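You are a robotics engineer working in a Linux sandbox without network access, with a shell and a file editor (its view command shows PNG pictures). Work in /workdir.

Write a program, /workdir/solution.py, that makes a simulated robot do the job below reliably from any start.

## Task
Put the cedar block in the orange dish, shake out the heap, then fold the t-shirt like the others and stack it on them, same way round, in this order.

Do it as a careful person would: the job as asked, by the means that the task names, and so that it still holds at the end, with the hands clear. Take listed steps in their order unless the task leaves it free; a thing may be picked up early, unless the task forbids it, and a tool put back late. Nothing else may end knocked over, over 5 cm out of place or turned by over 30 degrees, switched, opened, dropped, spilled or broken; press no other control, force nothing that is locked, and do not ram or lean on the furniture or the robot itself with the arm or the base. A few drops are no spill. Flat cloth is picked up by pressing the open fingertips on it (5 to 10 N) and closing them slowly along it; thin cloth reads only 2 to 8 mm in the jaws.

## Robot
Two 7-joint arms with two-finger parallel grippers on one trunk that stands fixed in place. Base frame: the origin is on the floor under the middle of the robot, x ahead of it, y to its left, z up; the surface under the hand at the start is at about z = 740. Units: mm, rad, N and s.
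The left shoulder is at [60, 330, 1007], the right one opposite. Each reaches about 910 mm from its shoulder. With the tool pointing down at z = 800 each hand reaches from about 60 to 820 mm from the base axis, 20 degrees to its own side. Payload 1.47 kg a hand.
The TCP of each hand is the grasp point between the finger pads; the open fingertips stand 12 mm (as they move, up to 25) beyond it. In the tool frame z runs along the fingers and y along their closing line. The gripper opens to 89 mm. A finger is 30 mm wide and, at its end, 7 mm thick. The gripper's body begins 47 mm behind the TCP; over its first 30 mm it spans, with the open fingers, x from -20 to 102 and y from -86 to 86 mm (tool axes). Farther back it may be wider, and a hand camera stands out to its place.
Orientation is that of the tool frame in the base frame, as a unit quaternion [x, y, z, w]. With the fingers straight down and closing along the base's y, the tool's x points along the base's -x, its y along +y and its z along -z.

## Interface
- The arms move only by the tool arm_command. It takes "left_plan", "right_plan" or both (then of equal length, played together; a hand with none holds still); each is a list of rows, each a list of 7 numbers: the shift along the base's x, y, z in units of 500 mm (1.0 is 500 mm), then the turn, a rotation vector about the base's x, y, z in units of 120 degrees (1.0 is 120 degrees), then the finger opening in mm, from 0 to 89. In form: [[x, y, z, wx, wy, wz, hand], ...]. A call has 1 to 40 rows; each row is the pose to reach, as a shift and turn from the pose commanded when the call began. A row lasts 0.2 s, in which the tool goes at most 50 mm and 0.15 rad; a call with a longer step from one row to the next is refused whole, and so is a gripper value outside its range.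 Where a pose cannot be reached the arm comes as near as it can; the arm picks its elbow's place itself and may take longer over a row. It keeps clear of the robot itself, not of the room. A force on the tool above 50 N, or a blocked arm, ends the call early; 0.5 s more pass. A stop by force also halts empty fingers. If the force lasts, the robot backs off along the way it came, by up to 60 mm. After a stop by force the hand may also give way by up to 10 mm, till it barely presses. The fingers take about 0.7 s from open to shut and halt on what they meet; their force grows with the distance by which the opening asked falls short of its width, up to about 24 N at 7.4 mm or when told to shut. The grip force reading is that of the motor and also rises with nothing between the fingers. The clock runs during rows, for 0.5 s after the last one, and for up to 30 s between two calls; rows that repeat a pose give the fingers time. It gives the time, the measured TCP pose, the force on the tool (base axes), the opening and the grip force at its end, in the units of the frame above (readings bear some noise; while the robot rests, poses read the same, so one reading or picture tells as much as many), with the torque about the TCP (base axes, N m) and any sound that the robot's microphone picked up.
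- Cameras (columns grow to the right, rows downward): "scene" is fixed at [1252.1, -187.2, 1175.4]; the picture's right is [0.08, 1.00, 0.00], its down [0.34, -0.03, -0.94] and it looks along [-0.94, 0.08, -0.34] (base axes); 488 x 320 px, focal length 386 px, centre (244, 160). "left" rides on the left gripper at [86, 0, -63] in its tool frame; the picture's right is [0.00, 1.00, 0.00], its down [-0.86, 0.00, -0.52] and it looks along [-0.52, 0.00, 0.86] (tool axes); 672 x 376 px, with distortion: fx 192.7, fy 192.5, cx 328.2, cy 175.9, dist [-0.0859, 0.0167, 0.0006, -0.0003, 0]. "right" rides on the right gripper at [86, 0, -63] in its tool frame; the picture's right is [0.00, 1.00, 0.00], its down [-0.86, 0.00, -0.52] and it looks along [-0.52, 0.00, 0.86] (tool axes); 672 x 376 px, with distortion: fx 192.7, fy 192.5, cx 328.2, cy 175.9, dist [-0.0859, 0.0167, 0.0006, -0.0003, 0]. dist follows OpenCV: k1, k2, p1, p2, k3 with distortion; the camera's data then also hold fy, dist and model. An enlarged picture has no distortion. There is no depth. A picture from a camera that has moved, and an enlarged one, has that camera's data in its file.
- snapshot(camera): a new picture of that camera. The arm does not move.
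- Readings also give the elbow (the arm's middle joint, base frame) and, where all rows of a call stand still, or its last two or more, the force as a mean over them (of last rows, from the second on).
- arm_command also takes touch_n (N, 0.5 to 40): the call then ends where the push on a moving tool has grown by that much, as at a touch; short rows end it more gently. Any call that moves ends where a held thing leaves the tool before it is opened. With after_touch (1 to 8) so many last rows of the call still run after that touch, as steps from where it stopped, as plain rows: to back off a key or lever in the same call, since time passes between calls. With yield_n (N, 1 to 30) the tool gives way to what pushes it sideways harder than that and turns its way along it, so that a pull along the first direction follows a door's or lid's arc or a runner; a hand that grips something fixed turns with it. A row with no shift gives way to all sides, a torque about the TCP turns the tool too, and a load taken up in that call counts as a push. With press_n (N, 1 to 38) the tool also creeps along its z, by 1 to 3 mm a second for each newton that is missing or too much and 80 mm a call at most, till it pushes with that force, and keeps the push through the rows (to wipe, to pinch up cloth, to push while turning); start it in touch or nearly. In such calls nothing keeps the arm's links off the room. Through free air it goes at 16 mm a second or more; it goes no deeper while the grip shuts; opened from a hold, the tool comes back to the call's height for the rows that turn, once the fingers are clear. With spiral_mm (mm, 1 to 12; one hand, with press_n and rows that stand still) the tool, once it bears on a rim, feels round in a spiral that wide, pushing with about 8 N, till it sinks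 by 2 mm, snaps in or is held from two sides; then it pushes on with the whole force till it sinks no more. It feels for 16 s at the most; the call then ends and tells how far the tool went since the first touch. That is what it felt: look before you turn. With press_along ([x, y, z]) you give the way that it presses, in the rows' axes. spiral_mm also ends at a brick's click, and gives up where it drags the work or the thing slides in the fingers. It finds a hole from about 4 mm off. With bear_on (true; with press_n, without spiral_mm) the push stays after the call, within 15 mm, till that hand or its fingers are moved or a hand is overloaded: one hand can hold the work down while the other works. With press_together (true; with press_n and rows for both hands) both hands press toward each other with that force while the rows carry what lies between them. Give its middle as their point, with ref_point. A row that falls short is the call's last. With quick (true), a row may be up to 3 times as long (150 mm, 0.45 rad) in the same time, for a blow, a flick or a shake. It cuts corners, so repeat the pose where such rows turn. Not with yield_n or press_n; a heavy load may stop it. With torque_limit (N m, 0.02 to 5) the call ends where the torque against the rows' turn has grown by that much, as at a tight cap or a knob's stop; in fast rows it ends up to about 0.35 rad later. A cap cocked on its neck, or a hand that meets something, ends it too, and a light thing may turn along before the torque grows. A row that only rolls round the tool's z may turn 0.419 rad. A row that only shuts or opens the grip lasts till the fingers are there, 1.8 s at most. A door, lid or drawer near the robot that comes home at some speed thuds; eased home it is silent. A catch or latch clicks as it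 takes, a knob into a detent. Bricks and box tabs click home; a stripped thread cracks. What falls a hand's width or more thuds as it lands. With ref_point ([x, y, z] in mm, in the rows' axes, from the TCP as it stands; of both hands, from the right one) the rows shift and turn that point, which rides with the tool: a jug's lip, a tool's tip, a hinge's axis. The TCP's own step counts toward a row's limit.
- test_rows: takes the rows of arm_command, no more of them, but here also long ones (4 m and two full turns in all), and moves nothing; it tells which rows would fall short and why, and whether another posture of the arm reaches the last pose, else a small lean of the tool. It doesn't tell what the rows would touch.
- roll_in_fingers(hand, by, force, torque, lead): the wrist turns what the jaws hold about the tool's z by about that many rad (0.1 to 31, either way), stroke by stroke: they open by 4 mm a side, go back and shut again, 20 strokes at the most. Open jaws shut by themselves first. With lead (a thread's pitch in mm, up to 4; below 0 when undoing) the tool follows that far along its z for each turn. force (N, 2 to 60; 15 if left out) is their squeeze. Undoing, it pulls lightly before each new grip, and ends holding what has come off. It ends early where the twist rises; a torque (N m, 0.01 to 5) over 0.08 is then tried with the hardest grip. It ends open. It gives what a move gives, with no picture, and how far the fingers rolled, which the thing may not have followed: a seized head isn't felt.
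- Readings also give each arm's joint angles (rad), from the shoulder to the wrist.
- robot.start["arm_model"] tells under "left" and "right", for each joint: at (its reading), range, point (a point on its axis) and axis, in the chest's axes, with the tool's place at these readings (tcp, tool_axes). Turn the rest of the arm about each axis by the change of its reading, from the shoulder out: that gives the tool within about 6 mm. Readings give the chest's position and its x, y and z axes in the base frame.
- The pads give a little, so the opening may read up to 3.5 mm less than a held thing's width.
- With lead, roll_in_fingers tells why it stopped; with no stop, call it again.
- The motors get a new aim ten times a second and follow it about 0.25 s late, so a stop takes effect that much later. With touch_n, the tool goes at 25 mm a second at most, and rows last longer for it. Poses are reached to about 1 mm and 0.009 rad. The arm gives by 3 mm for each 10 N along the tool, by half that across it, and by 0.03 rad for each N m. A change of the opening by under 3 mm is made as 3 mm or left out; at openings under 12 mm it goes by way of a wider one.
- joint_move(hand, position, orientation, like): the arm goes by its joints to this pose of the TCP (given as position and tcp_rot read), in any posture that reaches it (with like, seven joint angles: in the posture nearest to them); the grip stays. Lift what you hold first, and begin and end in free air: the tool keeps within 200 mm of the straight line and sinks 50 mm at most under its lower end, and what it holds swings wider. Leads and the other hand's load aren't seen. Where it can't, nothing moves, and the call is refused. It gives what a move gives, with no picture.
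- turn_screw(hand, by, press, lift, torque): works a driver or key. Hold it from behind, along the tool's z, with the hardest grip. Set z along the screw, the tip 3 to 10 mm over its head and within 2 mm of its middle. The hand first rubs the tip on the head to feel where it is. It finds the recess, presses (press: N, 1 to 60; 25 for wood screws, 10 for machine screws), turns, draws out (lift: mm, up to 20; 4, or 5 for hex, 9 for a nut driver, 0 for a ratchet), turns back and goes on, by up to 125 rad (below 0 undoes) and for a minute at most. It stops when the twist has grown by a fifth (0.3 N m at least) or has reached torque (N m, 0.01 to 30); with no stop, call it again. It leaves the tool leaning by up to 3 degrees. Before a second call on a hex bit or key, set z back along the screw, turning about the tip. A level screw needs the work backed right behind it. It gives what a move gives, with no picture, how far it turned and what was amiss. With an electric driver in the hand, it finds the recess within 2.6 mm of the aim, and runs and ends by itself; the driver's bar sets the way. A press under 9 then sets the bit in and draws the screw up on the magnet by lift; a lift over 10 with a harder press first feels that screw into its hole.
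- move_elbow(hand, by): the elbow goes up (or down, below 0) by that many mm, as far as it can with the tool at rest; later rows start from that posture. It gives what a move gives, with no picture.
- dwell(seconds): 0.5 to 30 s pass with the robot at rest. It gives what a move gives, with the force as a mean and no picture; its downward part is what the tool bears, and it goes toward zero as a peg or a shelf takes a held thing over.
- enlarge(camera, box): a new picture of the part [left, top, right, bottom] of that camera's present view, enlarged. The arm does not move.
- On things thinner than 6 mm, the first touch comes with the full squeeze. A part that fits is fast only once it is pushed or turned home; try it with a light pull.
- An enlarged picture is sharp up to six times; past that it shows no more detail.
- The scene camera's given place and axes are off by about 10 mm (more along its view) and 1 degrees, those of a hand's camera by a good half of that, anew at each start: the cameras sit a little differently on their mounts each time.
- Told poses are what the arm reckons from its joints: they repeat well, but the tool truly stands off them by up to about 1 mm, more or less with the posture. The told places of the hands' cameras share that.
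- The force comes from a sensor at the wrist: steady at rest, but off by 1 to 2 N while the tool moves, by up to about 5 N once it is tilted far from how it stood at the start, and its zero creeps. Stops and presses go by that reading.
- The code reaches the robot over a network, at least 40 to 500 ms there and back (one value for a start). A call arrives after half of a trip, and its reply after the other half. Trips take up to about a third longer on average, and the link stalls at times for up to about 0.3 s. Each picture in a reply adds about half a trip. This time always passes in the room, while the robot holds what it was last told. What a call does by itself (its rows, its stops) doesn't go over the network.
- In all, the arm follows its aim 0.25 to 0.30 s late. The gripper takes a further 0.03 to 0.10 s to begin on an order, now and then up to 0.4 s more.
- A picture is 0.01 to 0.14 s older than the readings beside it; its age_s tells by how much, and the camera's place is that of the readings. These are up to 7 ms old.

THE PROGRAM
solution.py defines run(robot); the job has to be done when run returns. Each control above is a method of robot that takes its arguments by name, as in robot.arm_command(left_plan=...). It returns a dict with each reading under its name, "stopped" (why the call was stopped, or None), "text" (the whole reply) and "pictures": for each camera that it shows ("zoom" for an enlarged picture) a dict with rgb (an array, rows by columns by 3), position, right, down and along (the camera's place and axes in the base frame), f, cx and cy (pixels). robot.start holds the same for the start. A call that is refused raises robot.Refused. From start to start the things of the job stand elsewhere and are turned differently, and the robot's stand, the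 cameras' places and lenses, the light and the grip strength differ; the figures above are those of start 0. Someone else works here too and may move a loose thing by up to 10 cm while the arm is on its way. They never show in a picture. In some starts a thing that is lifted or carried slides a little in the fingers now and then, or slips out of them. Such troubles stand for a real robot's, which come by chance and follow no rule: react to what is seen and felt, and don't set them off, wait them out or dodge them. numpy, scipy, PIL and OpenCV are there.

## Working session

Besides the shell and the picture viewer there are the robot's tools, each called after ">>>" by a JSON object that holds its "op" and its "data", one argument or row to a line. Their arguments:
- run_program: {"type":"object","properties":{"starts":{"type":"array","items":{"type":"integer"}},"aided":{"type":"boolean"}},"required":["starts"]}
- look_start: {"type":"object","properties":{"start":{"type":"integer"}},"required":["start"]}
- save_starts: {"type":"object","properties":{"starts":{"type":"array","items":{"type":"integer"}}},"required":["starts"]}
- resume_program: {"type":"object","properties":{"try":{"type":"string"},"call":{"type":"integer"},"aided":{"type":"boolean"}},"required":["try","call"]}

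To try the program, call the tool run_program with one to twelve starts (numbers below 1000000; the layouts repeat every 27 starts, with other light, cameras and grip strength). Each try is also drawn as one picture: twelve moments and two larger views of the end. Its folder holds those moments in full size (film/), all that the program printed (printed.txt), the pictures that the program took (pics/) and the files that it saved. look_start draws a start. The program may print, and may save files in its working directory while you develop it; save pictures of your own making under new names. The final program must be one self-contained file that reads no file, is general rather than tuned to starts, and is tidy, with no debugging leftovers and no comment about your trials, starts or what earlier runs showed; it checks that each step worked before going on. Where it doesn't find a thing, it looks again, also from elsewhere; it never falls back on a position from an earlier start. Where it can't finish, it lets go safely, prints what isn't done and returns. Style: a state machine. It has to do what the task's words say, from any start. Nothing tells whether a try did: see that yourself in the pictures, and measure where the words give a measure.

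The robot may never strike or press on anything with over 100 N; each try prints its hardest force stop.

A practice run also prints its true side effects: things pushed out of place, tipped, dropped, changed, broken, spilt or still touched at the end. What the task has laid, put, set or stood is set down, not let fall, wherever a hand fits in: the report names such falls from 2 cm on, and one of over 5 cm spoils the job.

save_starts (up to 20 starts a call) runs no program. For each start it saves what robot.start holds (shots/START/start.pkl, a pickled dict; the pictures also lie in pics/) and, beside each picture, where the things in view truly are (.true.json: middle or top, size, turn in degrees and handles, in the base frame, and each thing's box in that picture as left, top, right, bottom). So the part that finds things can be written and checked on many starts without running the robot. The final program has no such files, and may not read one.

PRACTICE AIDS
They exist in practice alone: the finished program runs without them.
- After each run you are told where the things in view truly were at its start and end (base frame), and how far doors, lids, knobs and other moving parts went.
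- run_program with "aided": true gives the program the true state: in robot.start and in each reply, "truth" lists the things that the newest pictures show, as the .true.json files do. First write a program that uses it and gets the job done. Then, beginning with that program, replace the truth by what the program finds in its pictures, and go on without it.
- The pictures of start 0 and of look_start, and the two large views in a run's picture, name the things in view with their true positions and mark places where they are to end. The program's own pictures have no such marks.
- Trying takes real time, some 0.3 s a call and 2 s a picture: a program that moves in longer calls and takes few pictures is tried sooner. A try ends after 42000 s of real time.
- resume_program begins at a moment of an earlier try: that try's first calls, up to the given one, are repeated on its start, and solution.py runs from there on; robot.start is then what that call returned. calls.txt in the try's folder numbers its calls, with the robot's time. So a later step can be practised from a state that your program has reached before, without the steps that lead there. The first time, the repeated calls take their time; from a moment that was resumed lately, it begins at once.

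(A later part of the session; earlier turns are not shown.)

```bash
cd /workdir && ls && ls dev src && wc -l src/* solution.py && cat build.sh && cat dev/v5.py && cat dev/v6.py && cat src/z_debug.py
```

```text
build.sh
dev
pics
runs
shots
solution.py
src
src_018
src_019
src_023
src_024
start0
tmp
dev:
base.py
c1.py
cf.py
e1.py
e10.py
e2.py
e3.py
e4.py
e5.py
e6.py
e7.py
e8.py
e9.py
fin.py
lib.py
mock.py
mont.py
onp.py
pk.py
seq.py
sf.py
sl.py
strip.py
t49.py
t_cal.py
t_cal2.py
t_col.py
t_d.py
t_dish.py
t_h.py
t_syn.py
t_v.py
v1.py
v2.py
v3.py
v4.py
v5.py
v6.py
viz.py

src:
a_head.py
b_arms.py
c_vision.py
d_things.py
e_hands.py
f_job.py
z_debug.py
    50 src/a_head.py
   199 src/b_arms.py
   200 src/c_vision.py
   254 src/d_things.py
   195 src/e_hands.py
   437 src/f_job.py
    61 src/z_debug.py
  1335 solution.py
  2731 total
#!/bin/bash
cd /workdir; cat src/a_head.py src/b_arms.py src/c_vision.py src/d_things.py src/e_hands.py src/f_job.py > tmp/clean.py
if [ "$1" = clean ]; then cp tmp/clean.py solution.py; else cat tmp/clean.py src/z_debug.py $1 > solution.py; fi
python3 -c "import ast;ast.parse(open('solution.py').read())"
def _scene(self):
    robot = self.arms.robot; c = robot.start["pictures"]["scene"]
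    p = np.mean([self.arms.pose[h].vector()[:3] for h in HANDS], axis=0); p[2] = max(p[2] - 110, 810)
    d = p - c["position"]; x = c["cx"] + c["f"] * (d @ c["right"]) / (d @ c["along"]); y = c["cy"] + c["f"] * (d @ c["down"]) / (d @ c["along"])
    x = int(np.clip(x, 100, 388)); y = int(np.clip(y, 75, 245))
    r = robot.enlarge(camera="scene", box=[x - 100, y - 75, x + 100, y + 75]); STATE["n"] += 1
    cv2.imwrite(f"n{STATE['n']:02d}.png", r["pictures"]["zoom"]["rgb"][..., ::-1]); log("  note", shirt_truth(r.get("truth")))
Hands.note = _scene
exec_free = None
def _scene(self):
    robot = self.arms.robot; c = robot.start["pictures"]["scene"]
    p = np.mean([self.arms.pose[h].vector()[:3] for h in HANDS], axis=0); p[2] = max(p[2] - 110, 810)
    d = p - c["position"]; x = c["cx"] + c["f"] * (d @ c["right"]) / (d @ c["along"]); y = c["cy"] + c["f"] * (d @ c["down"]) / (d @ c["along"])
    x = int(np.clip(x, 100, 388)); y = int(np.clip(y, 75, 245))
    r = robot.enlarge(camera="scene", box=[x - 100, y - 75, x + 100, y + 75]); STATE["n"] += 1
    cv2.imwrite(f"n{STATE['n']:02d}.png", r["pictures"]["zoom"]["rgb"][..., ::-1]); log("  note", shirt_truth(r.get("truth")))
Hands.note = _scene
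OFF = {110: (-18, 0), 114: (17, 0), 119: (0, 17), 124: (0, -17), 129: (-14, 12)}.get(START, (0, 0))
_onto = Hands.turn_onto
Hands.turn_onto = lambda self, packet, grips, goal, level: _onto(self, packet, grips, replace(goal, middle=goal.world(*OFF)), level)


# ======== development only
import pickle, time, os, re, traceback
START = int((re.findall(r"start(\d+)", os.getcwd()) or [0])[0])
CAP = {"loosen": 260, "take_heap": 280, "lay_flat": 300, "swap_sides": 280, "fold_in_half": 420, "stack": 470}
T0 = time.time(); STATE = {"n": 0, "truth": None, "name": ""}
def log(*a):
    with open("log.txt", "a") as f: print(*a, file=f)
def fmt(p): return str(np.round(p.vector()).astype(int).tolist()).replace(" ", "")
def shirt_truth(T):
    t = [t for t in T or [] if "pink" in t["name"]]
    return {k: t[0][k] for k in ("own_corners", "neck", "lies_open", "top_z")} if t else None
_note0 = Arms._note
def _note(self, r, grips):
    _note0(self, r, grips)
    log(f"  t={r['time']:.1f} R{time.time()-T0:.0f}", *[f"{h[0]}{fmt(self.pose[h])} w{self.width(h)} F{np.round(r[h+'_contact_force']).astype(int).tolist()} J{np.round(r[h+'_joint angles'][:3],1).tolist()}".replace(', ',',') for h in (grips or HANDS)],
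        (r["stopped"] or "")[:75], *[l[:200] for l in r["text"].split("\n") if "reach" in l or "Sound" in l or "sound" in l])
Arms._note = _note
def _picture(self, hand, box):
    r = self.robot.enlarge(camera=hand, box=box); p = r["pictures"]["zoom"]
    view = View(hand, p); view.remount(self.offsets[hand])
    STATE["n"] += 1; name = f"v{STATE['n']:02d}_{STATE['name']}"
    if box != self.WIDE or self.table is not None:
        pickle.dump((p, r.get("truth"), hand, self.offsets[hand]), open(name + ".pkl", "wb")); log("  view", name, hand, shirt_truth(r.get("truth")) or "")
    return view
Eyes.picture = _picture
def _wrap(name):
    f = getattr(Job, name)
    def g(self):
        STATE["name"] = name; STATE["n"] += 1
        log(f"== {name} t={self.arms.reply['time']:.1f} R{time.time()-T0:.0f} calls={STATE.get('calls')}")
        keep = {k: v for k, v in vars(self).items() if k not in ("arms", "hands", "eyes", "cloth") and not callable(v)}
        keep = {k: (("Box", vars(v)) if isinstance(v, Box) else v) for k, v in keep.items()}
        pickle.dump((name, keep, self.eyes.offsets, self.eyes.table and vars(self.eyes.table)), open(f"s{STATE['n']:02d}_{name}.state", "wb"))
        if self.arms.reply["time"] > CAP.get(name, 9999): raise GiveUp("time cap")
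        return f(self)
    g.__name__ = name; setattr(Job, name, g)
for _n in [n for n, f in vars(Job).items() if callable(f) and f.__code__.co_argcount == 1 and not f.__code__.co_flags & 4 and not n.startswith(("see_", "_")) and n not in ("is_laid", "next_flap", "leave_off", "tray_is_away", "lowest_corner")]: _wrap(_n)
class Counted:
    def __init__(s, r): s.r = r; s.start = r.start; s.Refused = r.Refused; STATE["calls"] = 0
    def __getattr__(s, n):
        def f(**k):
            STATE["calls"] += 1
            return getattr(s.r, n)(**k)
        return f
def restore(job, path):
    name, keep, job.eyes.offsets, table = pickle.load(open(path, "rb"))
    job.eyes.table = Box(**table)
    for k, v in keep.items(): setattr(job, k, Box(**v[1]) if isinstance(v, tuple) and v and isinstance(v[0], str) else v)
    for h in HANDS:
        if job.arms.reply[h + "_gripper_force"] > 10: job.arms.pose[h] = job.arms.pose[h].but(grip=0.0)
    return getattr(job, name)
def _packet(self, axis, f=Cloth.packet):
    b = f(self, axis); log("  packet", b.middle.round(), round(heading(b.axis), 1), round(b.length), round(b.width), "out", round(b.beyond(self.outline).max())); return b
Cloth.packet = _packet
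_run0 = run
def run(robot):
    if "setup" in globals(): setup()
    if "resume" in globals(): return resume(Job(Counted(robot)))
    _run0(Counted(robot))
```

```bash
cd /workdir && cat src/a_head.py src/b_arms.py src/c_vision.py
```

```text
"""Put the cedar block in the dish, shake out the t-shirt, fold it and stack it on the pile.

Lengths are in mm and angles in degrees, in the robot's base frame.
"""
import math
from collections import Counter
from dataclasses import dataclass, replace

import cv2
import numpy as np
from scipy.optimize import least_squares
from scipy.spatial import cKDTree
from scipy.spatial.transform import Rotation

TABLE = 740.0
HANDS = ("left", "right")
SIDE = {"left": 1, "right": -1}
OTHER = {"left": "right", "right": "left"}


class GiveUp(Exception):
    """The job cannot be finished."""


# ---------------------------------------------------------------- plane geometry

def unit(v):
    return np.asarray(v, float) / max(np.linalg.norm(v), 1e-9)


def heading(v):
    return math.degrees(math.atan2(v[1], v[0]))


def direction(angle):
    return np.array([math.cos(math.radians(angle)), math.sin(math.radians(angle))])


def left_of(v):
    return np.array([-v[1], v[0]])


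def wrapped(angle, period=360):
    return (angle + period / 2) % period - period / 2


def distance(a, b):
    return float(np.linalg.norm(np.asarray(a, float) - b))


# ---------------------------------------------------------------- arms

SHOULDER = {hand: np.array([60.0, 330.0 * SIDE[hand], 1007.0]) for hand in HANDS}
TIP_BEYOND_TCP = 25.0           # ends of the shut fingers
TIP_TO_WRIST, WRIST_OFFSET = 272.0, 76.0
SHORTEST, LONGEST = 112.0, 625.0  # usable distance from shoulder to wrist
OPEN = 89.0
CLEAR = 900.0                   # the fingers pass over all things at this height
CLEAR_OF_BODY = 320.0           # from this x on a hand can rise in front of the other arm
STEEPEST = 43.0                 # most lean with which a low hand stays clear of the table
FINGERS_DOWN = Rotation.from_quat([0, 1, 0, 0])


@dataclass(frozen=True)
class Pose:
    """Place of the shut fingertips, turn about the vertical, tilt of the fingers and opening.

    The yaw counts whole turns. The lean points the way the fingers do; its length is the tilt.
    """
    xy: np.ndarray
    z: float
    yaw: float
    lean: np.ndarray = (0.0, 0.0)
    grip: float = 0.0

    def but(self, **changes):
        return replace(self, **changes)

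    def shifted(self, dxy=(0.0, 0.0), dz=0.0):
        return self.but(xy=np.add(self.xy, dxy), z=self.z + dz)

    def vector(self):
        return np.array([*self.xy, self.z, self.yaw, *self.lean, self.grip], float)

    def toward(self, other, part):
        v = self.vector() + part * (other.vector() - self.vector())
        return Pose(v[:2], v[2], v[3], v[4:6], v[6])

    def rotation(self):
        return tilt(self.lean) * Rotation.from_euler("z", self.yaw, degrees=True) * FINGERS_DOWN

    def behind_tip(self, length):
        return self.vector()[:3] - self.rotation().apply([0, 0, length])


def tilt(lean):
    return Rotation.from_rotvec(np.radians([lean[1], -lean[0], 0.0]))


def azimuth(hand, xy):
    return heading(np.asarray(xy) - SHOULDER[hand][:2])


def stretch(hand, pose):
    """Distance from the shoulder to the wrist."""
    arm = pose.behind_tip(TIP_TO_WRIST) - SHOULDER[hand]
    along = arm @ pose.rotation().apply([0, 0, 1])
    return math.hypot(along, math.sqrt(max(arm @ arm - along ** 2, 0)) - WRIST_OFFSET)


def out_of_reach(hand, pose):
    length = stretch(hand, pose)
    return max(length - LONGEST, SHORTEST - length, 0)


def within_reach(hand, pose, line=None):
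    """The pose with as little more lean as the arm needs to get there, along the line if one is given."""
    line = direction(azimuth(hand, pose.xy)) if line is None else line
    options = (pose.but(lean=np.add(pose.lean, angle * line)) for angle in sorted(range(-70, 71, 2), key=abs))
    return min((option for option in options if pose.z > TABLE + 90 or np.linalg.norm(option.lean) <= STEEPEST),
               key=lambda option: out_of_reach(hand, option), default=pose)


def nearer_hand(*places):
    return min(HANDS, key=lambda hand: max(distance(xy, SHOULDER[hand][:2]) for xy in places))


def yaw_near(hand, xy, yaw, period, middle=180):
    """Of the yaws that are a period apart, the one nearest this place in the last joint's range."""
    wanted = azimuth(hand, xy) + SIDE[hand] * middle
    return wanted + wrapped(yaw - wanted, period)


def closing_yaw(hand, xy, line, middle=180):
    """The yaw at which the jaws close along the line."""
    return yaw_near(hand, xy, heading(line) - 90, 180, middle)


class Arms:
    """Moves the hands through poses and keeps track of where they are."""

    def __init__(self, robot):
        self.robot = robot
        self.reply = robot.start
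        self.pose = {hand: self._read(hand, self.width(hand)) for hand in HANDS}

    def width(self, hand):
        return self.reply[hand + "_grip_width"]

    def _read(self, hand, grip):
        rotation = Rotation.from_quat(self.reply[hand + "_tcp_rot"])
        fingers = rotation.apply([0, 0, 1])
        tip = np.array(self.reply[hand + "_position"]) + TIP_BEYOND_TCP * fingers
        lean = math.degrees(math.acos(np.clip(-fingers[2], -1, 1))) * unit(fingers[:2])
        yaw = heading((tilt(lean).inv() * rotation).apply([-1, 0, 0]))
        last_joint = math.degrees(self.reply[hand + "_joint angles"][6])
        return Pose(tip[:2], tip[2], yaw_near(hand, tip[:2], yaw, 360, 180 + last_joint), lean, min(grip, OPEN))

    def _note(self, reply, grips):
        self.reply = reply
        self.pose = {hand: self._read(hand, grips.get(hand, self.pose[hand].grip)) for hand in HANDS}

    def _plan(self, hand, rows):
        start = self.pose[hand]
        return [[*((row.behind_tip(TIP_BEYOND_TCP) - start.behind_tip(TIP_BEYOND_TCP)) / 500).tolist(),
                 *((row.rotation() * start.rotation().inv()).as_rotvec() / math.radians(120)).tolist(),
                 float(np.clip(row.grip, 0, OPEN))] for row in rows]

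    def move(self, ways, step=42.0, rest=0, **options):
        """Take each hand through its list of poses, in step with the other. False if it didn't get there."""
        turn = 21.0 if options.get("quick") else 7.2
        ways = {hand: [within_reach(hand, pose) for pose in way] for hand, way in ways.items()}
        while any(ways.values()):
            rows = self._next_rows(ways, step, turn)
            if not any(ways.values()):
                rows = {hand: (r + r[-1:] * rest)[:40] for hand, r in rows.items()}
            reply = self.robot.arm_command(**{hand + "_plan": self._plan(hand, r) for hand, r in rows.items()}, **options)
            self._note(reply, {hand: r[-1].grip for hand, r in rows.items()})
            astray = max(distance(self.pose[hand].xy, r[-1].xy) for hand, r in rows.items())
            if reply["stopped"] or astray > 15:
                return False
        return True

    def _next_rows(self, ways, step, turn):
        """Rows for one call; the poses that they get to are taken off the ways."""
        at = {hand: self.pose[hand] for hand in ways}
        rows = {hand: [] for hand in ways}
        for _ in range(40):
            gaps = [way[0].vector() - at[hand].vector() for hand, way in ways.items()]
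            left = max(1, *(math.ceil(max(np.linalg.norm(g[:3]) / step, np.linalg.norm(g[3:6]) / turn) - 1e-6) for g in gaps))
            for hand, way in ways.items():
                at[hand] = way.pop(0) if left == 1 else at[hand].toward(way[0], 1 / left)
                rows[hand].append(at[hand])
            if not any(ways.values()) or any(np.linalg.norm((at[h].vector() - self.pose[h].vector())[3:6]) > 150 for h in ways):
                break
        return rows

    def travel(self, ways):
        """Move briskly through free air."""
        return self.move(ways, step=110.0, rest=1, quick=True)

    def approach(self, goals):
        """Rise clear of all things, cross over and come to the given poses from above."""
        for _ in range(2):
            for hand in goals:
                if abs(self.reply[hand + "_joint angles"][2]) > 0.9 and self.gap() > 300:
                    self.travel({hand: [self.lifted(hand, CLEAR + 50)]})
                    self.unwind(hand)
            if self.travel({hand: [self.lifted(hand)] * 2 + [goal.but(z=max(goal.z, CLEAR))] for hand, goal in goals.items()}):
                return all(goal.z >= CLEAR for goal in goals.values()) or self.move({hand: [goal] for hand, goal in goals.items()})
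        return False

    def lifted(self, hand, height=CLEAR):
        pose = self.pose[hand]
        return pose.but(xy=np.array([max(pose.xy[0], CLEAR_OF_BODY), pose.xy[1]]), z=max(pose.z, height))

    def gap(self):
        return distance(self.pose["left"].xy, self.pose["right"].xy)

    def parked(self, hand):
        return Pose(np.array([CLEAR_OF_BODY, 540.0 * SIDE[hand]]), 1130.0, 200.0 * SIDE[hand], grip=OPEN)

    def make_room(self, *working):
        """Park the hands that have nothing to do; where one blocks the other, park both."""
        idle = [hand for hand in HANDS if hand not in working and distance(self.pose[hand].xy, self.parked(hand).xy) > 20]
        if idle and not self.approach({hand: self.parked(hand) for hand in idle}) and not self.holders():
            self.approach({hand: self.parked(hand) for hand in HANDS})

    def holders(self):
        """The hands that have something between their jaws."""
        return [hand for hand in HANDS if self.pose[hand].grip == 0 and self.width(hand) > 0.8]

    def holding(self, *hands):
        return set(hands) <= set(self.holders())

    def unwind(self, hand):
        """Bring the arm into its plain posture, elbow up, from which it reaches all of the table."""
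        pose = self.pose[hand]
        swing = math.radians(azimuth(hand, pose.xy))
        roll = SIDE[hand] * (math.radians(pose.yaw) - swing) - math.pi
        try:
            reply = self.robot.joint_move(hand=hand, position=pose.behind_tip(TIP_BEYOND_TCP).tolist(),
                                          orientation=pose.rotation().as_quat().tolist(),
                                          like=[-SIDE[hand] * swing, 0.0, 0.0, 1.7, 0.0, 1.5, roll])
        except self.robot.Refused:
            return
        self._note(reply, {})


# ---------------------------------------------------------------- pictures

TABLE_TINT = (-0.2, 0.09)


def tints(rgb):
    """Logarithms of red over green, of blue over green and of the brightness."""
    red, green, blue = cv2.split(np.log(cv2.GaussianBlur(rgb.astype(np.float32), (0, 0), 0.8) + 8))
    return red - green, blue - green, np.maximum(red, green)


def without_cast(rgb):
    """The picture with its colours balanced on the table top."""
    warm, cold, light = tints(rgb)
    table = (cold - warm > 0.03) & (warm > -0.45) & (warm < -0.03) & (cold > -0.1) & (light > math.log(70))
    if table.mean() < 0.04:
        return rgb
    gains = np.exp([TABLE_TINT[0] - np.median(warm[table]), 0.0, TABLE_TINT[1] - np.median(cold[table])])
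    return np.clip((rgb + 8.0) * gains - 8, 0, 255).astype(np.uint8)


class View:
    """An undistorted picture with the place and the axes of its camera."""

    def __init__(self, hand, picture):
        self.hand, self.rgb = hand, without_cast(picture["rgb"])
        self.focal, self.centre = picture["f"], np.array([picture["cx"], picture["cy"]]) - 0.5
        self.told_place = np.array(picture["position"], float)
        self.told_axes = np.array([picture["right"], picture["down"], picture["along"]], float)
        self.remount(np.zeros(6))

    def remount(self, offset):
        """Correct the camera by a shift and a turn in its own axes."""
        self.place = self.told_place + offset[:3] @ self.told_axes
        self.axes = Rotation.from_rotvec(offset[3:], degrees=True).as_matrix() @ self.told_axes

    def ground(self, pixels, z=TABLE):
        """Where the rays through the pixels meet the level z."""
        rays = np.c_[(pixels - self.centre) / self.focal, np.ones(len(pixels))] @ self.axes
        return self.place[:2] + rays[:, :2] * ((z - self.place[2]) / np.minimum(rays[:, 2:], -0.05))

    def pixels(self, points, z):
        rays = (np.insert(points, 2, z, axis=-1) - self.place) @ self.axes.T
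        return self.centre + self.focal * rays[..., :2] / np.maximum(rays[..., 2:], 1.0)

    def shows_whole(self, outline, z):
        """Whether the outline keeps clear of the picture's frame and of the open fingers."""
        pixels = self.pixels(outline, z)
        above_fingers = pixels[:, 1] < self.centre[1] + 0.19 * self.focal
        return bool(((pixels > 4).all(axis=1) & (pixels[:, 0] < self.rgb.shape[1] - 5) & above_fingers).all())

    def overhead(self, middle, radius, z, scale=1.0):
        """The level z around a place as a map: columns run along x and rows along y."""
        steps = np.arange(-radius, radius, scale)
        pixels = self.pixels(np.dstack(np.meshgrid(middle[0] + steps, middle[1] + steps)), z)
        rgb = cv2.remap(self.rgb, np.clip(pixels, -9, 9999).astype(np.float32), None, cv2.INTER_LINEAR)
        return Map(rgb, np.asarray(middle) - radius, scale)


class Colours:
    """Masks of the things in a picture, by hue and saturation."""

    def __init__(self, rgb):
        warm, cold, light = tints(rgb)
        hue, strength = np.degrees(np.arctan2(cold, warm)), np.hypot(warm, cold)
        lit = light > math.log(48)
        self.table = lit & (cold - warm > 0.12) & (warm > -0.5) & (warm < -0.04) & (cold > -0.03)
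        self.shirt = lit & (warm > 0.08) & (hue > -4) & (hue < 60)
        self.pile = lit & (warm < -0.52) & (abs(cold) < 0.3)
        self.block = lit & (strength > 0.5) & (hue > -42) & (hue < -14)
        self.dish = lit & (strength > 0.6) & (hue > -68) & (hue <= -42)
        self.white = (light > math.log(120)) & (strength < 0.19) & (abs(cold - warm) < 0.22)
        self.yellow = (light > math.log(130)) & (cold < -0.25) & (abs(warm) < -0.6 * cold)


class Map(Colours):
    """A picture redrawn as seen from straight above."""

    def __init__(self, rgb, origin, scale):
        super().__init__(rgb)
        self.rgb, self.origin, self.scale = rgb, origin, scale

    def points(self, mask):
        return self.origin + self.scale * np.argwhere(mask)[:, ::-1]

    def within(self, outline):
        cells = np.round((outline - self.origin) / self.scale).astype(np.int32)
        return cv2.fillPoly(np.zeros(self.rgb.shape[:2], np.uint8), [cells], 1) > 0

    def patches(self, mask, least_area, gap=3.0, thin=3.0):
        """Outlines of the mask's patches, the largest first, without narrow gaps and thin parts."""
        mask = mask.astype(np.uint8)
        for operation, size in ((cv2.MORPH_CLOSE, gap), (cv2.MORPH_OPEN, thin)):
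            mask = cv2.morphologyEx(mask, operation, cv2.getStructuringElement(cv2.MORPH_ELLIPSE, (int(size / self.scale) | 1,) * 2))
        found = [self.origin + self.scale * c[:, 0] for c in cv2.findContours(mask, cv2.RETR_EXTERNAL, cv2.CHAIN_APPROX_NONE)[0]]
        return sorted((c for c in found if area(c) >= least_area), key=area, reverse=True)

    def daisy(self, outline):
        """The middle of the print on a shirt with this outline: a yellow dot among white petals."""
        hull = cv2.convexHull(outline.astype(np.float32))[:, 0]
        for dot in self.patches(self.yellow, 50, thin=4):
            middle = dot.mean(axis=0)
            if area(dot) < 700 and depth_in(hull, middle) > -10 and (self.white & self.disc(middle, 26)).sum() * self.scale ** 2 > 600:
                return middle
        return None

    def disc(self, middle, radius):
        return self.within(middle + radius * np.array([direction(a) for a in range(0, 360, 15)]))


def area(outline):
    return cv2.contourArea(outline.astype(np.float32))


def depth_in(outline, point):
    """How far the point lies inside the outline; below zero it lies outside."""
    return cv2.pointPolygonTest(outline.astype(np.float32), (float(point[0]), float(point[1])), True)


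@dataclass(frozen=True)
class Box:
    """A rectangle on the table; also a frame with u along its axis and v to the left of that."""
    middle: np.ndarray
    axis: np.ndarray
    length: float = 0.0
    width: float = 0.0

    @staticmethod
    def around(points):
        middle, (a, b), angle = cv2.minAreaRect(np.asarray(points, np.float32))
        return Box(np.array(middle), direction(angle if a >= b else angle + 90), max(a, b), min(a, b))

    def world(self, u, v=0.0):
        return self.middle + np.multiply.outer(u, self.axis) + np.multiply.outer(v, left_of(self.axis))

    def local(self, points):
        return (np.asarray(points) - self.middle) @ np.array([self.axis, left_of(self.axis)]).T

    def corners(self, margin=0.0):
        return self.world(np.array([1, 1, -1, -1]) * (self.length / 2 + margin), np.array([1, -1, -1, 1]) * (self.width / 2 + margin))

    def beyond(self, points):
        """How far the points lie outside the nearest side; below zero they lie inside."""
        return (abs(self.local(points)) - [self.length / 2, self.width / 2]).max(axis=-1)


def table_rim(view):
    """Places on the border of the table top, to a fraction of a pixel."""
    window = np.ones((7, 7), np.uint8)
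    mask = cv2.morphologyEx(Colours(view.rgb).table.astype(np.uint8), cv2.MORPH_OPEN, window)
    blue = cv2.GaussianBlur(view.rgb[..., 2].astype(np.float32) - view.rgb[..., 0], (0, 0), 0.9)
    high, low = cv2.dilate(blue, window), cv2.erode(blue, window)
    level = blue - (high + low) / 2
    border = (cv2.morphologyEx(mask, cv2.MORPH_GRADIENT, window[:5, :5]) > 0) & (high - low > 20) & (low > -35)
    found = []
    for step in ((1, 0), (0, 1)):
        beside = np.roll(level, (-step[1], -step[0]), (0, 1))
        rows, columns = np.nonzero((border & (level * beside < 0))[:-1, :-1])
        part = level[rows, columns] / (level - beside)[rows, columns]
        found.append(np.c_[columns, rows] + np.outer(part, step))
    rim = np.vstack(found)[::2]
    return rim[np.linalg.norm(view.ground(rim) - view.place[:2], axis=1) < 900]


def rough_table(views):
    maps = [view.overhead((550, 0), 1400, TABLE, 8.0) for view in views]
    patches = maps[0].patches(sum(m.table.astype(int) for m in maps) >= 2, 2e5, thin=24)
    if not patches:
        raise GiveUp("the table is not in view")
    return Box.around(patches[0])


def calibrate(views):
    """The offsets of the hand cameras that make the table's edges coincide in all views, and the table."""
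    rims, rough = [table_rim(view) for view in views], rough_table(views)
    start = np.array([*np.zeros(12), *rough.middle, heading(rough.axis), rough.length, rough.width])
    spread = np.array([5, 5, 5, 0.5, 0.5, 0.5] * 2 + [200, 200, 20, 200, 200])

    def unpack(x):
        return dict(zip(HANDS, x[:12].reshape(2, 6))), Box(x[12:14], direction(x[14]), x[15], x[16])

    def misses(x, chosen):
        offsets, table = unpack(x)
        for view, rim in zip(views, chosen):
            view.remount(offsets[view.hand])
            points = view.ground(rim)
            reach = np.hypot(np.linalg.norm(points - view.place[:2], axis=1), view.place[2] - TABLE)
            yield table.beyond(points) * (500 / reach) ** 2

    x = start
    for gate in (30.0, 12.0, 5.0, 2.5):
        chosen = [rim[abs(miss) < gate] for rim, miss in zip(rims, misses(x, rims))]
        x = least_squares(lambda y: np.r_[np.concatenate(list(misses(y, chosen))), 2 * (y - start) / spread],
                          x, x_scale=spread, loss="soft_l1", f_scale=gate / 3, max_nfev=15).x
    offsets, table = unpack(x)
    for view in views:
        view.remount(offsets[view.hand])
    return offsets, table
```

```bash
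cd /workdir && cat src/d_things.py src/e_hands.py
```

```text
# ---------------------------------------------------------------- things

BLOCK_HEIGHT = 20.0
# Half the outline of the flat t-shirt: u runs from the hem to the collar, v to the side.
HEM_CORNER, ARMPIT, CUFF_LOW, CUFF_TIP = np.array([(0.0, 159.0), (252.0, 160.0), (255.0, 200.0), (333.0, 241.0)])
SHOULDER_POINT, COLLAR_TIP, NAPE = np.array([(390.0, 128.0), (433.0, 52.0), (422.0, 0.0)])
FOLDED_LENGTH, FOLDED_WIDTH = 228.0, 188.0


def find_dish(view, near):
    top = view.overhead(near, 200, TABLE + 11)
    for outline in top.patches(top.dish | top.block, 1500, gap=7):
        box = Box.around(outline)
        if 100 < box.length < 140 and 72 < box.width < 108 and (top.dish & top.within(outline)).sum() > 500:
            return box
    return None


def find_block(view, near, support):
    top = view.overhead(near, 200, support + 0.7 * BLOCK_HEIGHT)
    for rough in top.patches(top.block, 900, thin=15):
        # Shadows in the dish have the block's hue, but less blue.
        blue = top.rgb[..., 2]
        wood = top.block & (blue > 0.68 * np.percentile(blue[top.within(rough)], 70))
        for outline in top.patches(wood & top.within(rough), 900, gap=5, thin=15)[:1]:
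            box = Box.around(outline)
            if box.length < 100 and box.width < 58 and view.shows_whole(outline, support):
                return box
    return None


def find_pile(view, near, level):
    """The pile's top shirt, with the axis pointing to its collar, away from its print."""
    top = view.overhead(near, 260, level - 5)
    for outline in top.patches(top.pile, 20000, gap=7)[:1]:
        box = Box.around(outline)
        daisy = top.daisy(outline)
        if daisy is not None and view.shows_whole(outline, level) and box.length > box.width + 10:
            return replace(box, axis=-box.axis * np.sign(box.local(daisy)[0]))
    return None


class Cloth:
    """The t-shirt as it is seen from above."""

    def __init__(self, top, outline, daisy=None):
        self.top, self.outline, self.daisy = top, outline, daisy
        self.middle = top.points(top.within(outline)).mean(axis=0)

    @staticmethod
    def find(view, near, level):
        top = view.overhead(near, 460, level, 1.5)
        for outline in top.patches(top.shirt, 8000, gap=8)[:1]:
            daisy = top.daisy(outline)
            if daisy is not None:
                outline = top.patches(top.shirt | top.disc(daisy, 46) & (top.white | top.yellow), 8000, gap=8)[0]
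            if view.shows_whole(outline, level):
                return Cloth(top, outline, daisy)
        return None

    def hull(self):
        return cv2.convexHull(self.outline.astype(np.float32), returnPoints=False)[:, 0]

    def farthest_corners(self, including=None):
        """Indices of the two points of the outline that lie farthest apart, by hand; one of them may be given."""
        hull = self.hull()
        firsts = hull if including is None else [including]
        pair = max(((i, j) for i in firsts for j in hull), key=lambda pair: distance(*self.outline[list(pair)]))
        return dict(zip(HANDS, sorted(pair, key=lambda i: -self.outline[i] @ (0.3, 1.0))))

    def edges_at(self, index):
        """The two edges that leave a corner, each as its direction and how far it runs straight."""
        edges = []
        for way in (1, -1):
            run = np.roll(self.outline, -index, axis=0)[::way][2:] - self.outline[index]
            reach = np.linalg.norm(run, axis=1)
            along = unit(run[np.argmax(reach > 30)])
            edges.append((along, reach[np.argmax(abs(run @ left_of(along)) > 10)]))
        return edges

    def hem(self):
        """The hem as a frame with its axis pointing into the shirt, if it lies straight with both corners free."""
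        best, least = None, 45.0
        hull = np.sort(self.hull())
        for i in hull:
            run = np.roll(self.outline, -i, axis=0)
            for j in (hull - i) % len(run):
                width = distance(run[0], run[j])
                if not 270 < width < 345 or j * self.top.scale > 1.4 * width:
                    continue
                across = left_of(unit(run[j] - run[0]))
                frame = Box((run[0] + run[j]) / 2, across * np.sign(across @ (self.middle - run[0])), 0.0, width)
                sides = np.array([self.sides(frame, u, 15) for u in (40, 100)])
                fault = np.percentile(abs(frame.local(run[:j])[:, 0]), 90) + abs(abs(sides) - width / 2).max()
                fault += 0.2 * abs(width - 2 * HEM_CORNER[1])
                if fault < least:
                    best, least = frame, fault
        return best

    def sides(self, frame, u, span=20):
        """The v of the left and the right border around a place along the frame's axis."""
        local = frame.local(self.outline)
        near = local[abs(local[:, 0] - u) < span, 1]
        if len(near) < 2:
            return 0.0, 0.0
        middle = (near.max() + near.min()) / 2
        return float(np.median(near[near >= middle])), float(np.median(near[near <= middle]))

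    def ends(self, frame, v=0.0, span=25):
        """The u of the near and the far border around a place across the frame's axis."""
        right, left = self.sides(Box(frame.middle, left_of(frame.axis)), v, span)
        return -right, -left

    def lying_open(self):
        """The frame of the shirt, from the middle of its hem to its collar, if its body lies flat."""
        def strewn(*corners):
            return np.vstack([np.linspace(a, b, int(distance(a, b) / 12), endpoint=False) for a, b in zip(corners, corners[1:])])

        half = np.vstack([strewn((0, 0), HEM_CORNER, ARMPIT - (30, 0)), strewn(SHOULDER_POINT, COLLAR_TIP, NAPE)])
        pattern = np.vstack([half, half * (1, -1)])
        nearest = cKDTree(self.outline)

        def misses(x):
            return nearest.query(Box(x[:2], direction(x[2])).world(*pattern.T))[0]

        guesses = [np.array([*(self.middle - 215 * direction(a)), a]) for a in range(0, 360, 8)]
        guesses = sorted(guesses, key=lambda x: misses(x).mean())[:4]
        fit = min((least_squares(misses, x, loss="soft_l1", f_scale=4, diff_step=1e-3) for x in guesses), key=lambda f: f.cost)
        if fit.fun.mean() > 8 or np.percentile(fit.fun, 95) > 24:
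            return None
        return Box(fit.x[:2], direction(fit.x[2]), 0.0, 2 * HEM_CORNER[1])

    def outermost(self, frame, toward):
        """Index of the outline's point that lies farthest in a direction of the frame."""
        return int(np.argmax(frame.local(self.outline) @ toward))

    def collar(self, frame):
        """The place midway between the two tips of the collar."""
        return self.outline[[self.outermost(frame, (1, slant)) for slant in (0.3, -0.3)]].mean(axis=0)

    def cuff(self, frame, side):
        """As much of a cuff as shows, and where that belongs on the flat shirt.

        Both are frames that run up the cuff from its lower corner. None if the sleeve is hidden.
        """
        local = frame.local(self.outline) * (1, side)
        sleeve = (local[:, 0] > ARMPIT[0] - 14) & (local[:, 1] > ARMPIT[1] + 8)
        if sleeve.sum() < 15:
            return None
        low, high = (self.outline[sleeve][np.argmax(local[sleeve] @ toward)] for toward in ((-1, 1), (0.7, 1)))
        flat_low, flat_high = (frame.world(u, side * v) for u, v in (CUFF_LOW, CUFF_TIP))
        shown = float(np.clip(distance(low, high), 30, distance(flat_low, flat_high)))
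        along = unit(high - low) if distance(low, high) > 20 else frame.axis
        return Box(low, along, shown), Box(flat_low, unit(flat_high - flat_low), shown)

    def packet(self, axis):
        """The folded shirt as a box whose axis, which is roughly known, points from its fold to its collar."""
        box = Box(self.middle, axis)
        for _ in range(4):
            skew = (np.mean(self.sides(box, 45)) - np.mean(self.sides(box, -55))) / 100
            slant = (self.ends(box, -50)[0] - self.ends(box, 50)[0]) / 100
            box = Box(self.middle, unit(box.axis + (skew + slant) / 2 * left_of(box.axis)))
        left, right = self.sides(box, -10, 70)
        fold, collar = self.ends(box, 0, 60)[0], box.local(self.outline)[:, 0].max()
        return Box(box.world((fold + collar) / 2, (left + right) / 2), box.axis, collar - fold, left - right)

    def is_neat(self, packet):
        """Whether the folded shirt has the size of the others, with nothing sticking out."""
        return (max(abs(packet.length - FOLDED_LENGTH), abs(packet.width - FOLDED_WIDTH)) < 25
                and packet.beyond(self.outline).max() < 18)

    def covers(self, pile):
        """Whether the folded shirt's edges lie along those of the pile."""
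        local = pile.local(self.outline)
        return abs(np.array([-local.min(axis=0), local.max(axis=0)]) - (FOLDED_LENGTH / 2, FOLDED_WIDTH / 2)).max() < 25


class Eyes:
    """Looks for things with the hand cameras."""

    CAMERA_FROM_TIP = np.array([86.0, 0.0, -88.0])
    CLEAR_VIEW_TILT = 14.0        # between the fingers and the middle of what they leave free
    WIDE, CLOSE = [0, 0, 672, 376], [104, 0, 568, 261]

    def __init__(self, robot, arms):
        self.robot, self.arms = robot, arms
        self.offsets = {hand: np.zeros(6) for hand in HANDS}
        self.table, self.wide_views = None, []

    def vantage(self, hand, target, height, yaw):
        """A pose from which the camera sees the target from as nearly above as the arm allows."""
        outward = direction(azimuth(hand, target))
        for back in range(0, 700, 20):
            lean = math.degrees(math.atan2(back, height)) * outward - self.CLEAR_VIEW_TILT * direction(yaw)
            pose = Pose(target - back * outward, TABLE + height, yaw_near(hand, target, yaw, 360), lean, OPEN)
            offset = pose.rotation().apply(self.CAMERA_FROM_TIP)
            pose = pose.shifted(-offset[:2], -offset[2])
            if stretch(hand, pose) < LONGEST:
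                break
        return pose

    def picture(self, hand, box):
        view = View(hand, self.robot.enlarge(camera=hand, box=box)["pictures"]["zoom"])
        view.remount(self.offsets[hand])
        return view

    def sweep(self):
        """Take wide views of all the table, from several places and sides."""
        def stand(hand, x, y, height, turn):
            target = np.array([x, y * SIDE[hand]])
            return self.vantage(hand, target, height, azimuth(hand, target) + SIDE[hand] * turn)

        self.wide_views = []
        for place in ((560, 330, 520, 180), (330, 330, 480, 270), (480, 600, 480, 180)):
            self.arms.approach({hand: stand(hand, *place) for hand in HANDS})
            self.wide_views += [self.picture(hand, self.WIDE) for hand in HANDS]
        for hand in HANDS:
            self.arms.make_room(hand)
            for place in ((520, 60, 520, 180), (380, 60, 380, 70)):
                self.arms.approach({hand: stand(hand, *place)})
                self.wide_views.append(self.picture(hand, self.WIDE))

    def survey(self):
        self.sweep()
        self.offsets, self.table = calibrate(self.wide_views)

    def spot(self, colour, views):
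        """Roughly where the largest patch of a colour lies on the table, by the view nearest above it."""
        found = []
        for view in views:
            top = view.overhead(self.table.middle, 700, TABLE + 20, 4.0)
            patches = [p for p in top.patches(getattr(top, colour), 600, gap=12, thin=12) if self.table.beyond(p.mean(axis=0)) < 40]
            found += [(distance(p.mean(axis=0), view.place[:2]) / area(p) ** 0.25, p.mean(axis=0)) for p in patches[:1]]
        return min(found, key=lambda entry: entry[0])[1] if found else None

    def locate(self, colour, find, near=None, height=420.0, hand=None):
        """Look closely at a thing; where it isn't seen well, look again from elsewhere."""
        near = self.spot(colour, self.wide_views) if near is None else near
        for turn, higher in ((0, 0), (0, 60), (50, 40), (-50, 40), (0, 100)):
            if near is None:
                self.sweep()
                near = self.spot(colour, self.wide_views)
            if near is None:
                break
            looking = hand if hand and not higher else nearer_hand(near)
            self.arms.make_room(looking)
            self.arms.approach({looking: self.vantage(looking, near, height + higher, 180 + turn)})
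            thing = find(self.picture(looking, self.CLOSE), near)
            if thing is not None:
                return thing
            near = self.spot(colour, [self.picture(looking, self.WIDE)])
        raise GiveUp(f"the {colour} was not found")


# ---------------------------------------------------------------- handling cloth

PINCH_OPENING = 40.0
EDGE_INSET = 9.0                               # the outer finger lands beside the cloth
GRIP_DEPTH = EDGE_INSET + PINCH_OPENING / 2    # this much of an edge ends up between the jaws
SCOOP_DEPTH = 22.0
HANDS_APART = 128.0                            # side by side, with the cameras outward
NEAREST_WRIST = 230.0                          # least x at which the wrists keep clear of the shoulders
DOWN = [0, 0, -1]
TOWARD_ROBOT = np.array([-1.0, 0.0])


def tip_recess(opening):
    """How far the fingertips draw back as they open."""
    return float(np.interp(opening, [30, 45, 60, 75, 89], [0.0, 1.6, 4.0, 7.8, 12.9]))


def pinch_pose(hand, place, closing, middle=180, level=TABLE + 2):
    """Open fingertips on either side of a place. They lean, across the closing line, only if the arm needs it."""
    upright = Pose(place, level, closing_yaw(hand, place, closing, middle), grip=PINCH_OPENING)
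    pose = upright
    for _ in range(2):
        lean = within_reach(hand, pose.but(lean=(0, 0)), left_of(closing)).lean
        angle = math.radians(np.linalg.norm(lean))
        # A leaning finger lands on its corner, half its width from its middle.
        pose = upright.but(lean=lean).shifted(15 * min(1.0, angle / 0.2) * math.cos(angle) * unit(lean), 15 * math.sin(angle))
    return pose


def corner_pinch(hand, cloth, index):
    """A pinch of a corner: over its longer edge, or else as the arm gets there most upright."""
    tip = cloth.outline[index]
    edges = sorted(cloth.edges_at(index), key=lambda edge: -edge[1])
    inward = unit(edges[0][0] + edges[1][0])
    options = []
    for along, _ in edges:
        across = left_of(along) * np.sign(left_of(along) @ inward)
        options.append(pinch_pose(hand, tip + 20 * along + 5 * across, across))
    options.append(pinch_pose(hand, tip + 27 * inward, left_of(direction(azimuth(hand, tip)))))
    return min(zip(options, (0, 14, 10)), key=lambda o: np.linalg.norm(o[0].lean) + o[1] + out_of_reach(hand, o[0]))[0]


def hem_pinches(cloth, hem, inset, middle):
    """A pinch for each hand near one end of a hem."""
    places = []
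    for side in (1, -1):
        v = max(hem.width / 2 - inset, HANDS_APART / 2)
        while depth_in(cloth.outline, hem.world(EDGE_INSET + 12, side * v)) < 10 and v > HANDS_APART / 2 + 3:
            v -= 3
        places.append(hem.world(cloth.ends(hem, side * v, 10)[0] + EDGE_INSET, side * v))
    places.sort(key=lambda place: -place[1])
    return {hand: pinch_pose(hand, place, hem.axis, middle, TABLE + 3) for hand, place in zip(HANDS, places)}


def arc(start, end, height, count):
    """Poses on a half ellipse from one pose over to another."""
    return [start.toward(end, t).but(xy=start.toward(end, (1 - math.cos(math.pi * t)) / 2).xy).shifted(dz=height * math.sin(math.pi * t))
            for t in np.arange(1, count + 1) / count]


class Hands:
    """What the hands do with cloth."""

    def __init__(self, arms):
        self.arms = arms

    def pinch(self, poses, feel_from=None):
        """Press the open fingertips on the cloth and close them along it. True if every hand has cloth.

        Where the cloth may lie on something, the fingers feel their way down from the given height.
        """
        self.arms.make_room(*poses)
        if (any(out_of_reach(hand, within_reach(hand, pose)) > 10 for hand, pose in poses.items())
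                or not self.arms.approach({hand: pose.but(z=feel_from or pose.z + 40) for hand, pose in poses.items()})):
            return False
        if feel_from:
            self.arms.move({hand: [pose] for hand, pose in poses.items()}, step=5, touch_n=3)
        else:
            self.arms.move({hand: [pose.shifted(dz=20), pose.shifted(dz=8), pose] for hand, pose in poses.items()})
        self.arms.move({hand: [self.arms.pose[hand].but(grip=pose.grip * part) for part in (1, 0.8, 0.6, 0.4, 0.2, 0, 0)]
                        for hand, pose in poses.items()}, press_n=7, press_along=DOWN)
        if self.arms.holding(*poses):
            return True
        self.let_go(poses, np.zeros(2))
        return False

    def let_go(self, hands, onward, length=40.0, rise=6.0, opening=22.0):
        """Open a little and brush the end of the cloth flat on the way out."""
        def way(pose):
            return [pose, pose.shifted(0.5 * length * onward, 0.4 * (rise - 6)), pose.shifted(length * onward, rise),
                    pose.shifted((length + 8) * onward, rise + 40)]

        self.arms.move({hand: way(self.arms.pose[hand].but(grip=opening)) for hand in hands}, step=22)
        if self.arms.gap() < 240:
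            apart = unit(self.arms.pose["left"].xy - self.arms.pose["right"].xy)
            self.arms.travel({hand: [self.arms.pose[hand].shifted(70 * SIDE[hand] * apart, 70)] for hand in HANDS})

    def shake(self, dx, dz):
        rest = {hand: self.arms.pose[hand] for hand in self.arms.holders()}
        self.arms.move({hand: [pose.shifted((dx, 0), dz), pose] * 2 + [pose] for hand, pose in rest.items()}, step=135, quick=True)

    def rub(self, strokes):
        """Press the fingertips lightly on the cloth and draw it along. Each stroke is a pose, a shift and a turn."""
        arms = self.arms
        arms.make_room(*strokes)
        if not arms.approach({hand: pose.shifted(dz=40) for hand, (pose, _, _) in strokes.items()}):
            return
        arms.move({hand: [pose.shifted(dz=12), pose.shifted(dz=-tip_recess(pose.grip))] for hand, (pose, _, _) in strokes.items()})
        for part in (0.5, 1) if any(abs(turn) > 90 for _, _, turn in strokes.values()) else (1,):
            arms.move({hand: [arms.pose[hand].but(xy=pose.xy + part * shift, yaw=pose.yaw + part * turn)]
                       for hand, (pose, shift, turn) in strokes.items()}, step=14, rest=int(part), press_n=3, press_along=DOWN)
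        arms.move({hand: [arms.pose[hand].shifted(dz=55)] for hand in strokes})

    def turn_in(self, edge, inward, goal, onward, height):
        """Pinch an edge and lay it over, so that it points onward from the goal. False if it wasn't held."""
        hand = nearer_hand(edge, goal)
        pose = pinch_pose(hand, edge + EDGE_INSET * inward, inward)
        if not self.pinch({hand: pose}):
            return False
        start = self.arms.pose[hand].but(z=pose.z)
        end = Pose(goal, TABLE + height, start.yaw + wrapped(heading(onward) - heading(inward), 180), -25 * onward)
        length = distance(start.xy, goal)
        self.arms.move({hand: arc(start, within_reach(hand, end), 0.35 * length, max(6, int(length / 21)))})
        held = self.arms.holding(hand)
        self.let_go([hand], onward, 32.0, 24.0)
        return held

    def scoop(self, edges, inward):
        """Slide the lower fingers under a folded edge and close on all its layers. True if every hand has it."""
        def pose(hand, depth, opening, lift):
            sine, cosine = direction(lean)[::-1]
            return Pose(edges[hand] + (depth + opening / 2 * cosine) * inward, TABLE + (opening / 2 + 7) * sine + lift,
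                        closing_yaw(hand, edges[hand], inward, 270), lean * inward, opening)

        arms = self.arms
        for lean in range(35, 23, -1):
            gape = 21 / math.sin(math.radians(lean))
            if not any(out_of_reach(hand, pose(hand, -16, gape, 0)) for hand in edges):
                break
        if not arms.approach({hand: pose(hand, -16, gape, 8) for hand in edges}):
            return False
        arms.move({hand: [pose(hand, -16, gape, -8)] for hand in edges}, step=4, touch_n=2)
        lift = min(arms.pose[hand].z - pose(hand, 0, gape, 0).z for hand in edges)
        arms.move({hand: [pose(hand, SCOOP_DEPTH, gape, lift)]
                   + [pose(hand, SCOOP_DEPTH, part * gape, lift + 1) for part in (0.78, 0.55, 0.33)]
                   + [pose(hand, SCOOP_DEPTH, 6, lift + 1).but(grip=0.0)] for hand in edges}, step=10, rest=1)
        if arms.holding(*edges):
            return True
        self.let_go(edges, -inward)
        return False

    def turn_onto(self, packet, grips, goal, level):
        """Let the folded shirt hang from its fold and lay it, collar first, on its other face.

        The grips are the places of the fingertips in the packet's frame. False if it was lost on the way.
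        """
        arms, hang = self.arms, packet.length - SCOOP_DEPTH
        top, turn = level + hang + 30, wrapped(heading(goal.axis) - heading(packet.axis) + 180)
        last_x = min(goal.world(u, -v)[0] for u, v in grips.values())
        last_lean = math.degrees(math.asin(np.clip((last_x - NEAREST_WRIST) / TIP_TO_WRIST, 0, 0.5)))
        lifts, lays = {}, {}
        for hand, (u, v) in grips.items():
            yaw, below = arms.pose[hand].yaw, u + hang - packet.length / 2
            lifts[hand] = [Pose(packet.world(u + along, wider * v), z, yaw, lean * packet.axis) for along, wider, z, lean in (
                (15, 1.0, TABLE + 80, 25), (0.4 * hang, 1.03, TABLE + 0.82 * hang, 10), (0.7 * hang, 1.06, top - below, 0))]
            lifts[hand].append(Pose(goal.world(u + hang + 13, -1.06 * v), top - below, yaw + turn))
            lays[hand] = [Pose(goal.world(u + 2 + back * (hang + 3), -1.04 * v), level + 13 + up * (hang - 6 - below), yaw + turn,
                               (1 - up) * last_lean * goal.axis) for back, up in ((1, 1), (0.8, 0.76), (0.4, 0.38), (0.13, 0.1), (0, 0))]
        arms.move(lifts, rest=2)
        self.note()
        if arms.holding(*HANDS) and not arms.move(lays, step=25):
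            arms.move({hand: [way[-1].but(lean=(0, 0))] for hand, way in lays.items()}, step=25)
        if max(pose.z for pose in arms.pose.values()) > level + 70:
            return False
        self.note()
        self.let_go(HANDS, -goal.axis, 30.0, 20.0, 32.0)
        return True

    def note(self):
        pass

    def push(self, place, facing, shift):
        """Slide something flat over the table, with the sides of the open fingers against it at this place."""
        arms, hand = self.arms, nearer_hand(place, place + shift)
        beside = Pose(place - 22 * facing, TABLE - tip_recess(OPEN), yaw_near(hand, place + shift / 2, heading(facing), 360), grip=OPEN)
        arms.make_room(hand)
        if not arms.approach({hand: beside.shifted(dz=22)}):
            return
        arms.move({hand: [beside.shifted(dz=-8)]}, step=5, touch_n=2)
        if arms.pose[hand].z < beside.z + 5:
            start = beside.but(xy=place, z=arms.pose[hand].z + 3.5)
            arms.move({hand: [start.but(xy=beside.xy), start, start.shifted(shift)]}, step=16, rest=1)
        arms.move({hand: [arms.pose[hand].shifted(-15 * facing, dz) for dz in (3, CLEAR - TABLE)]})
```

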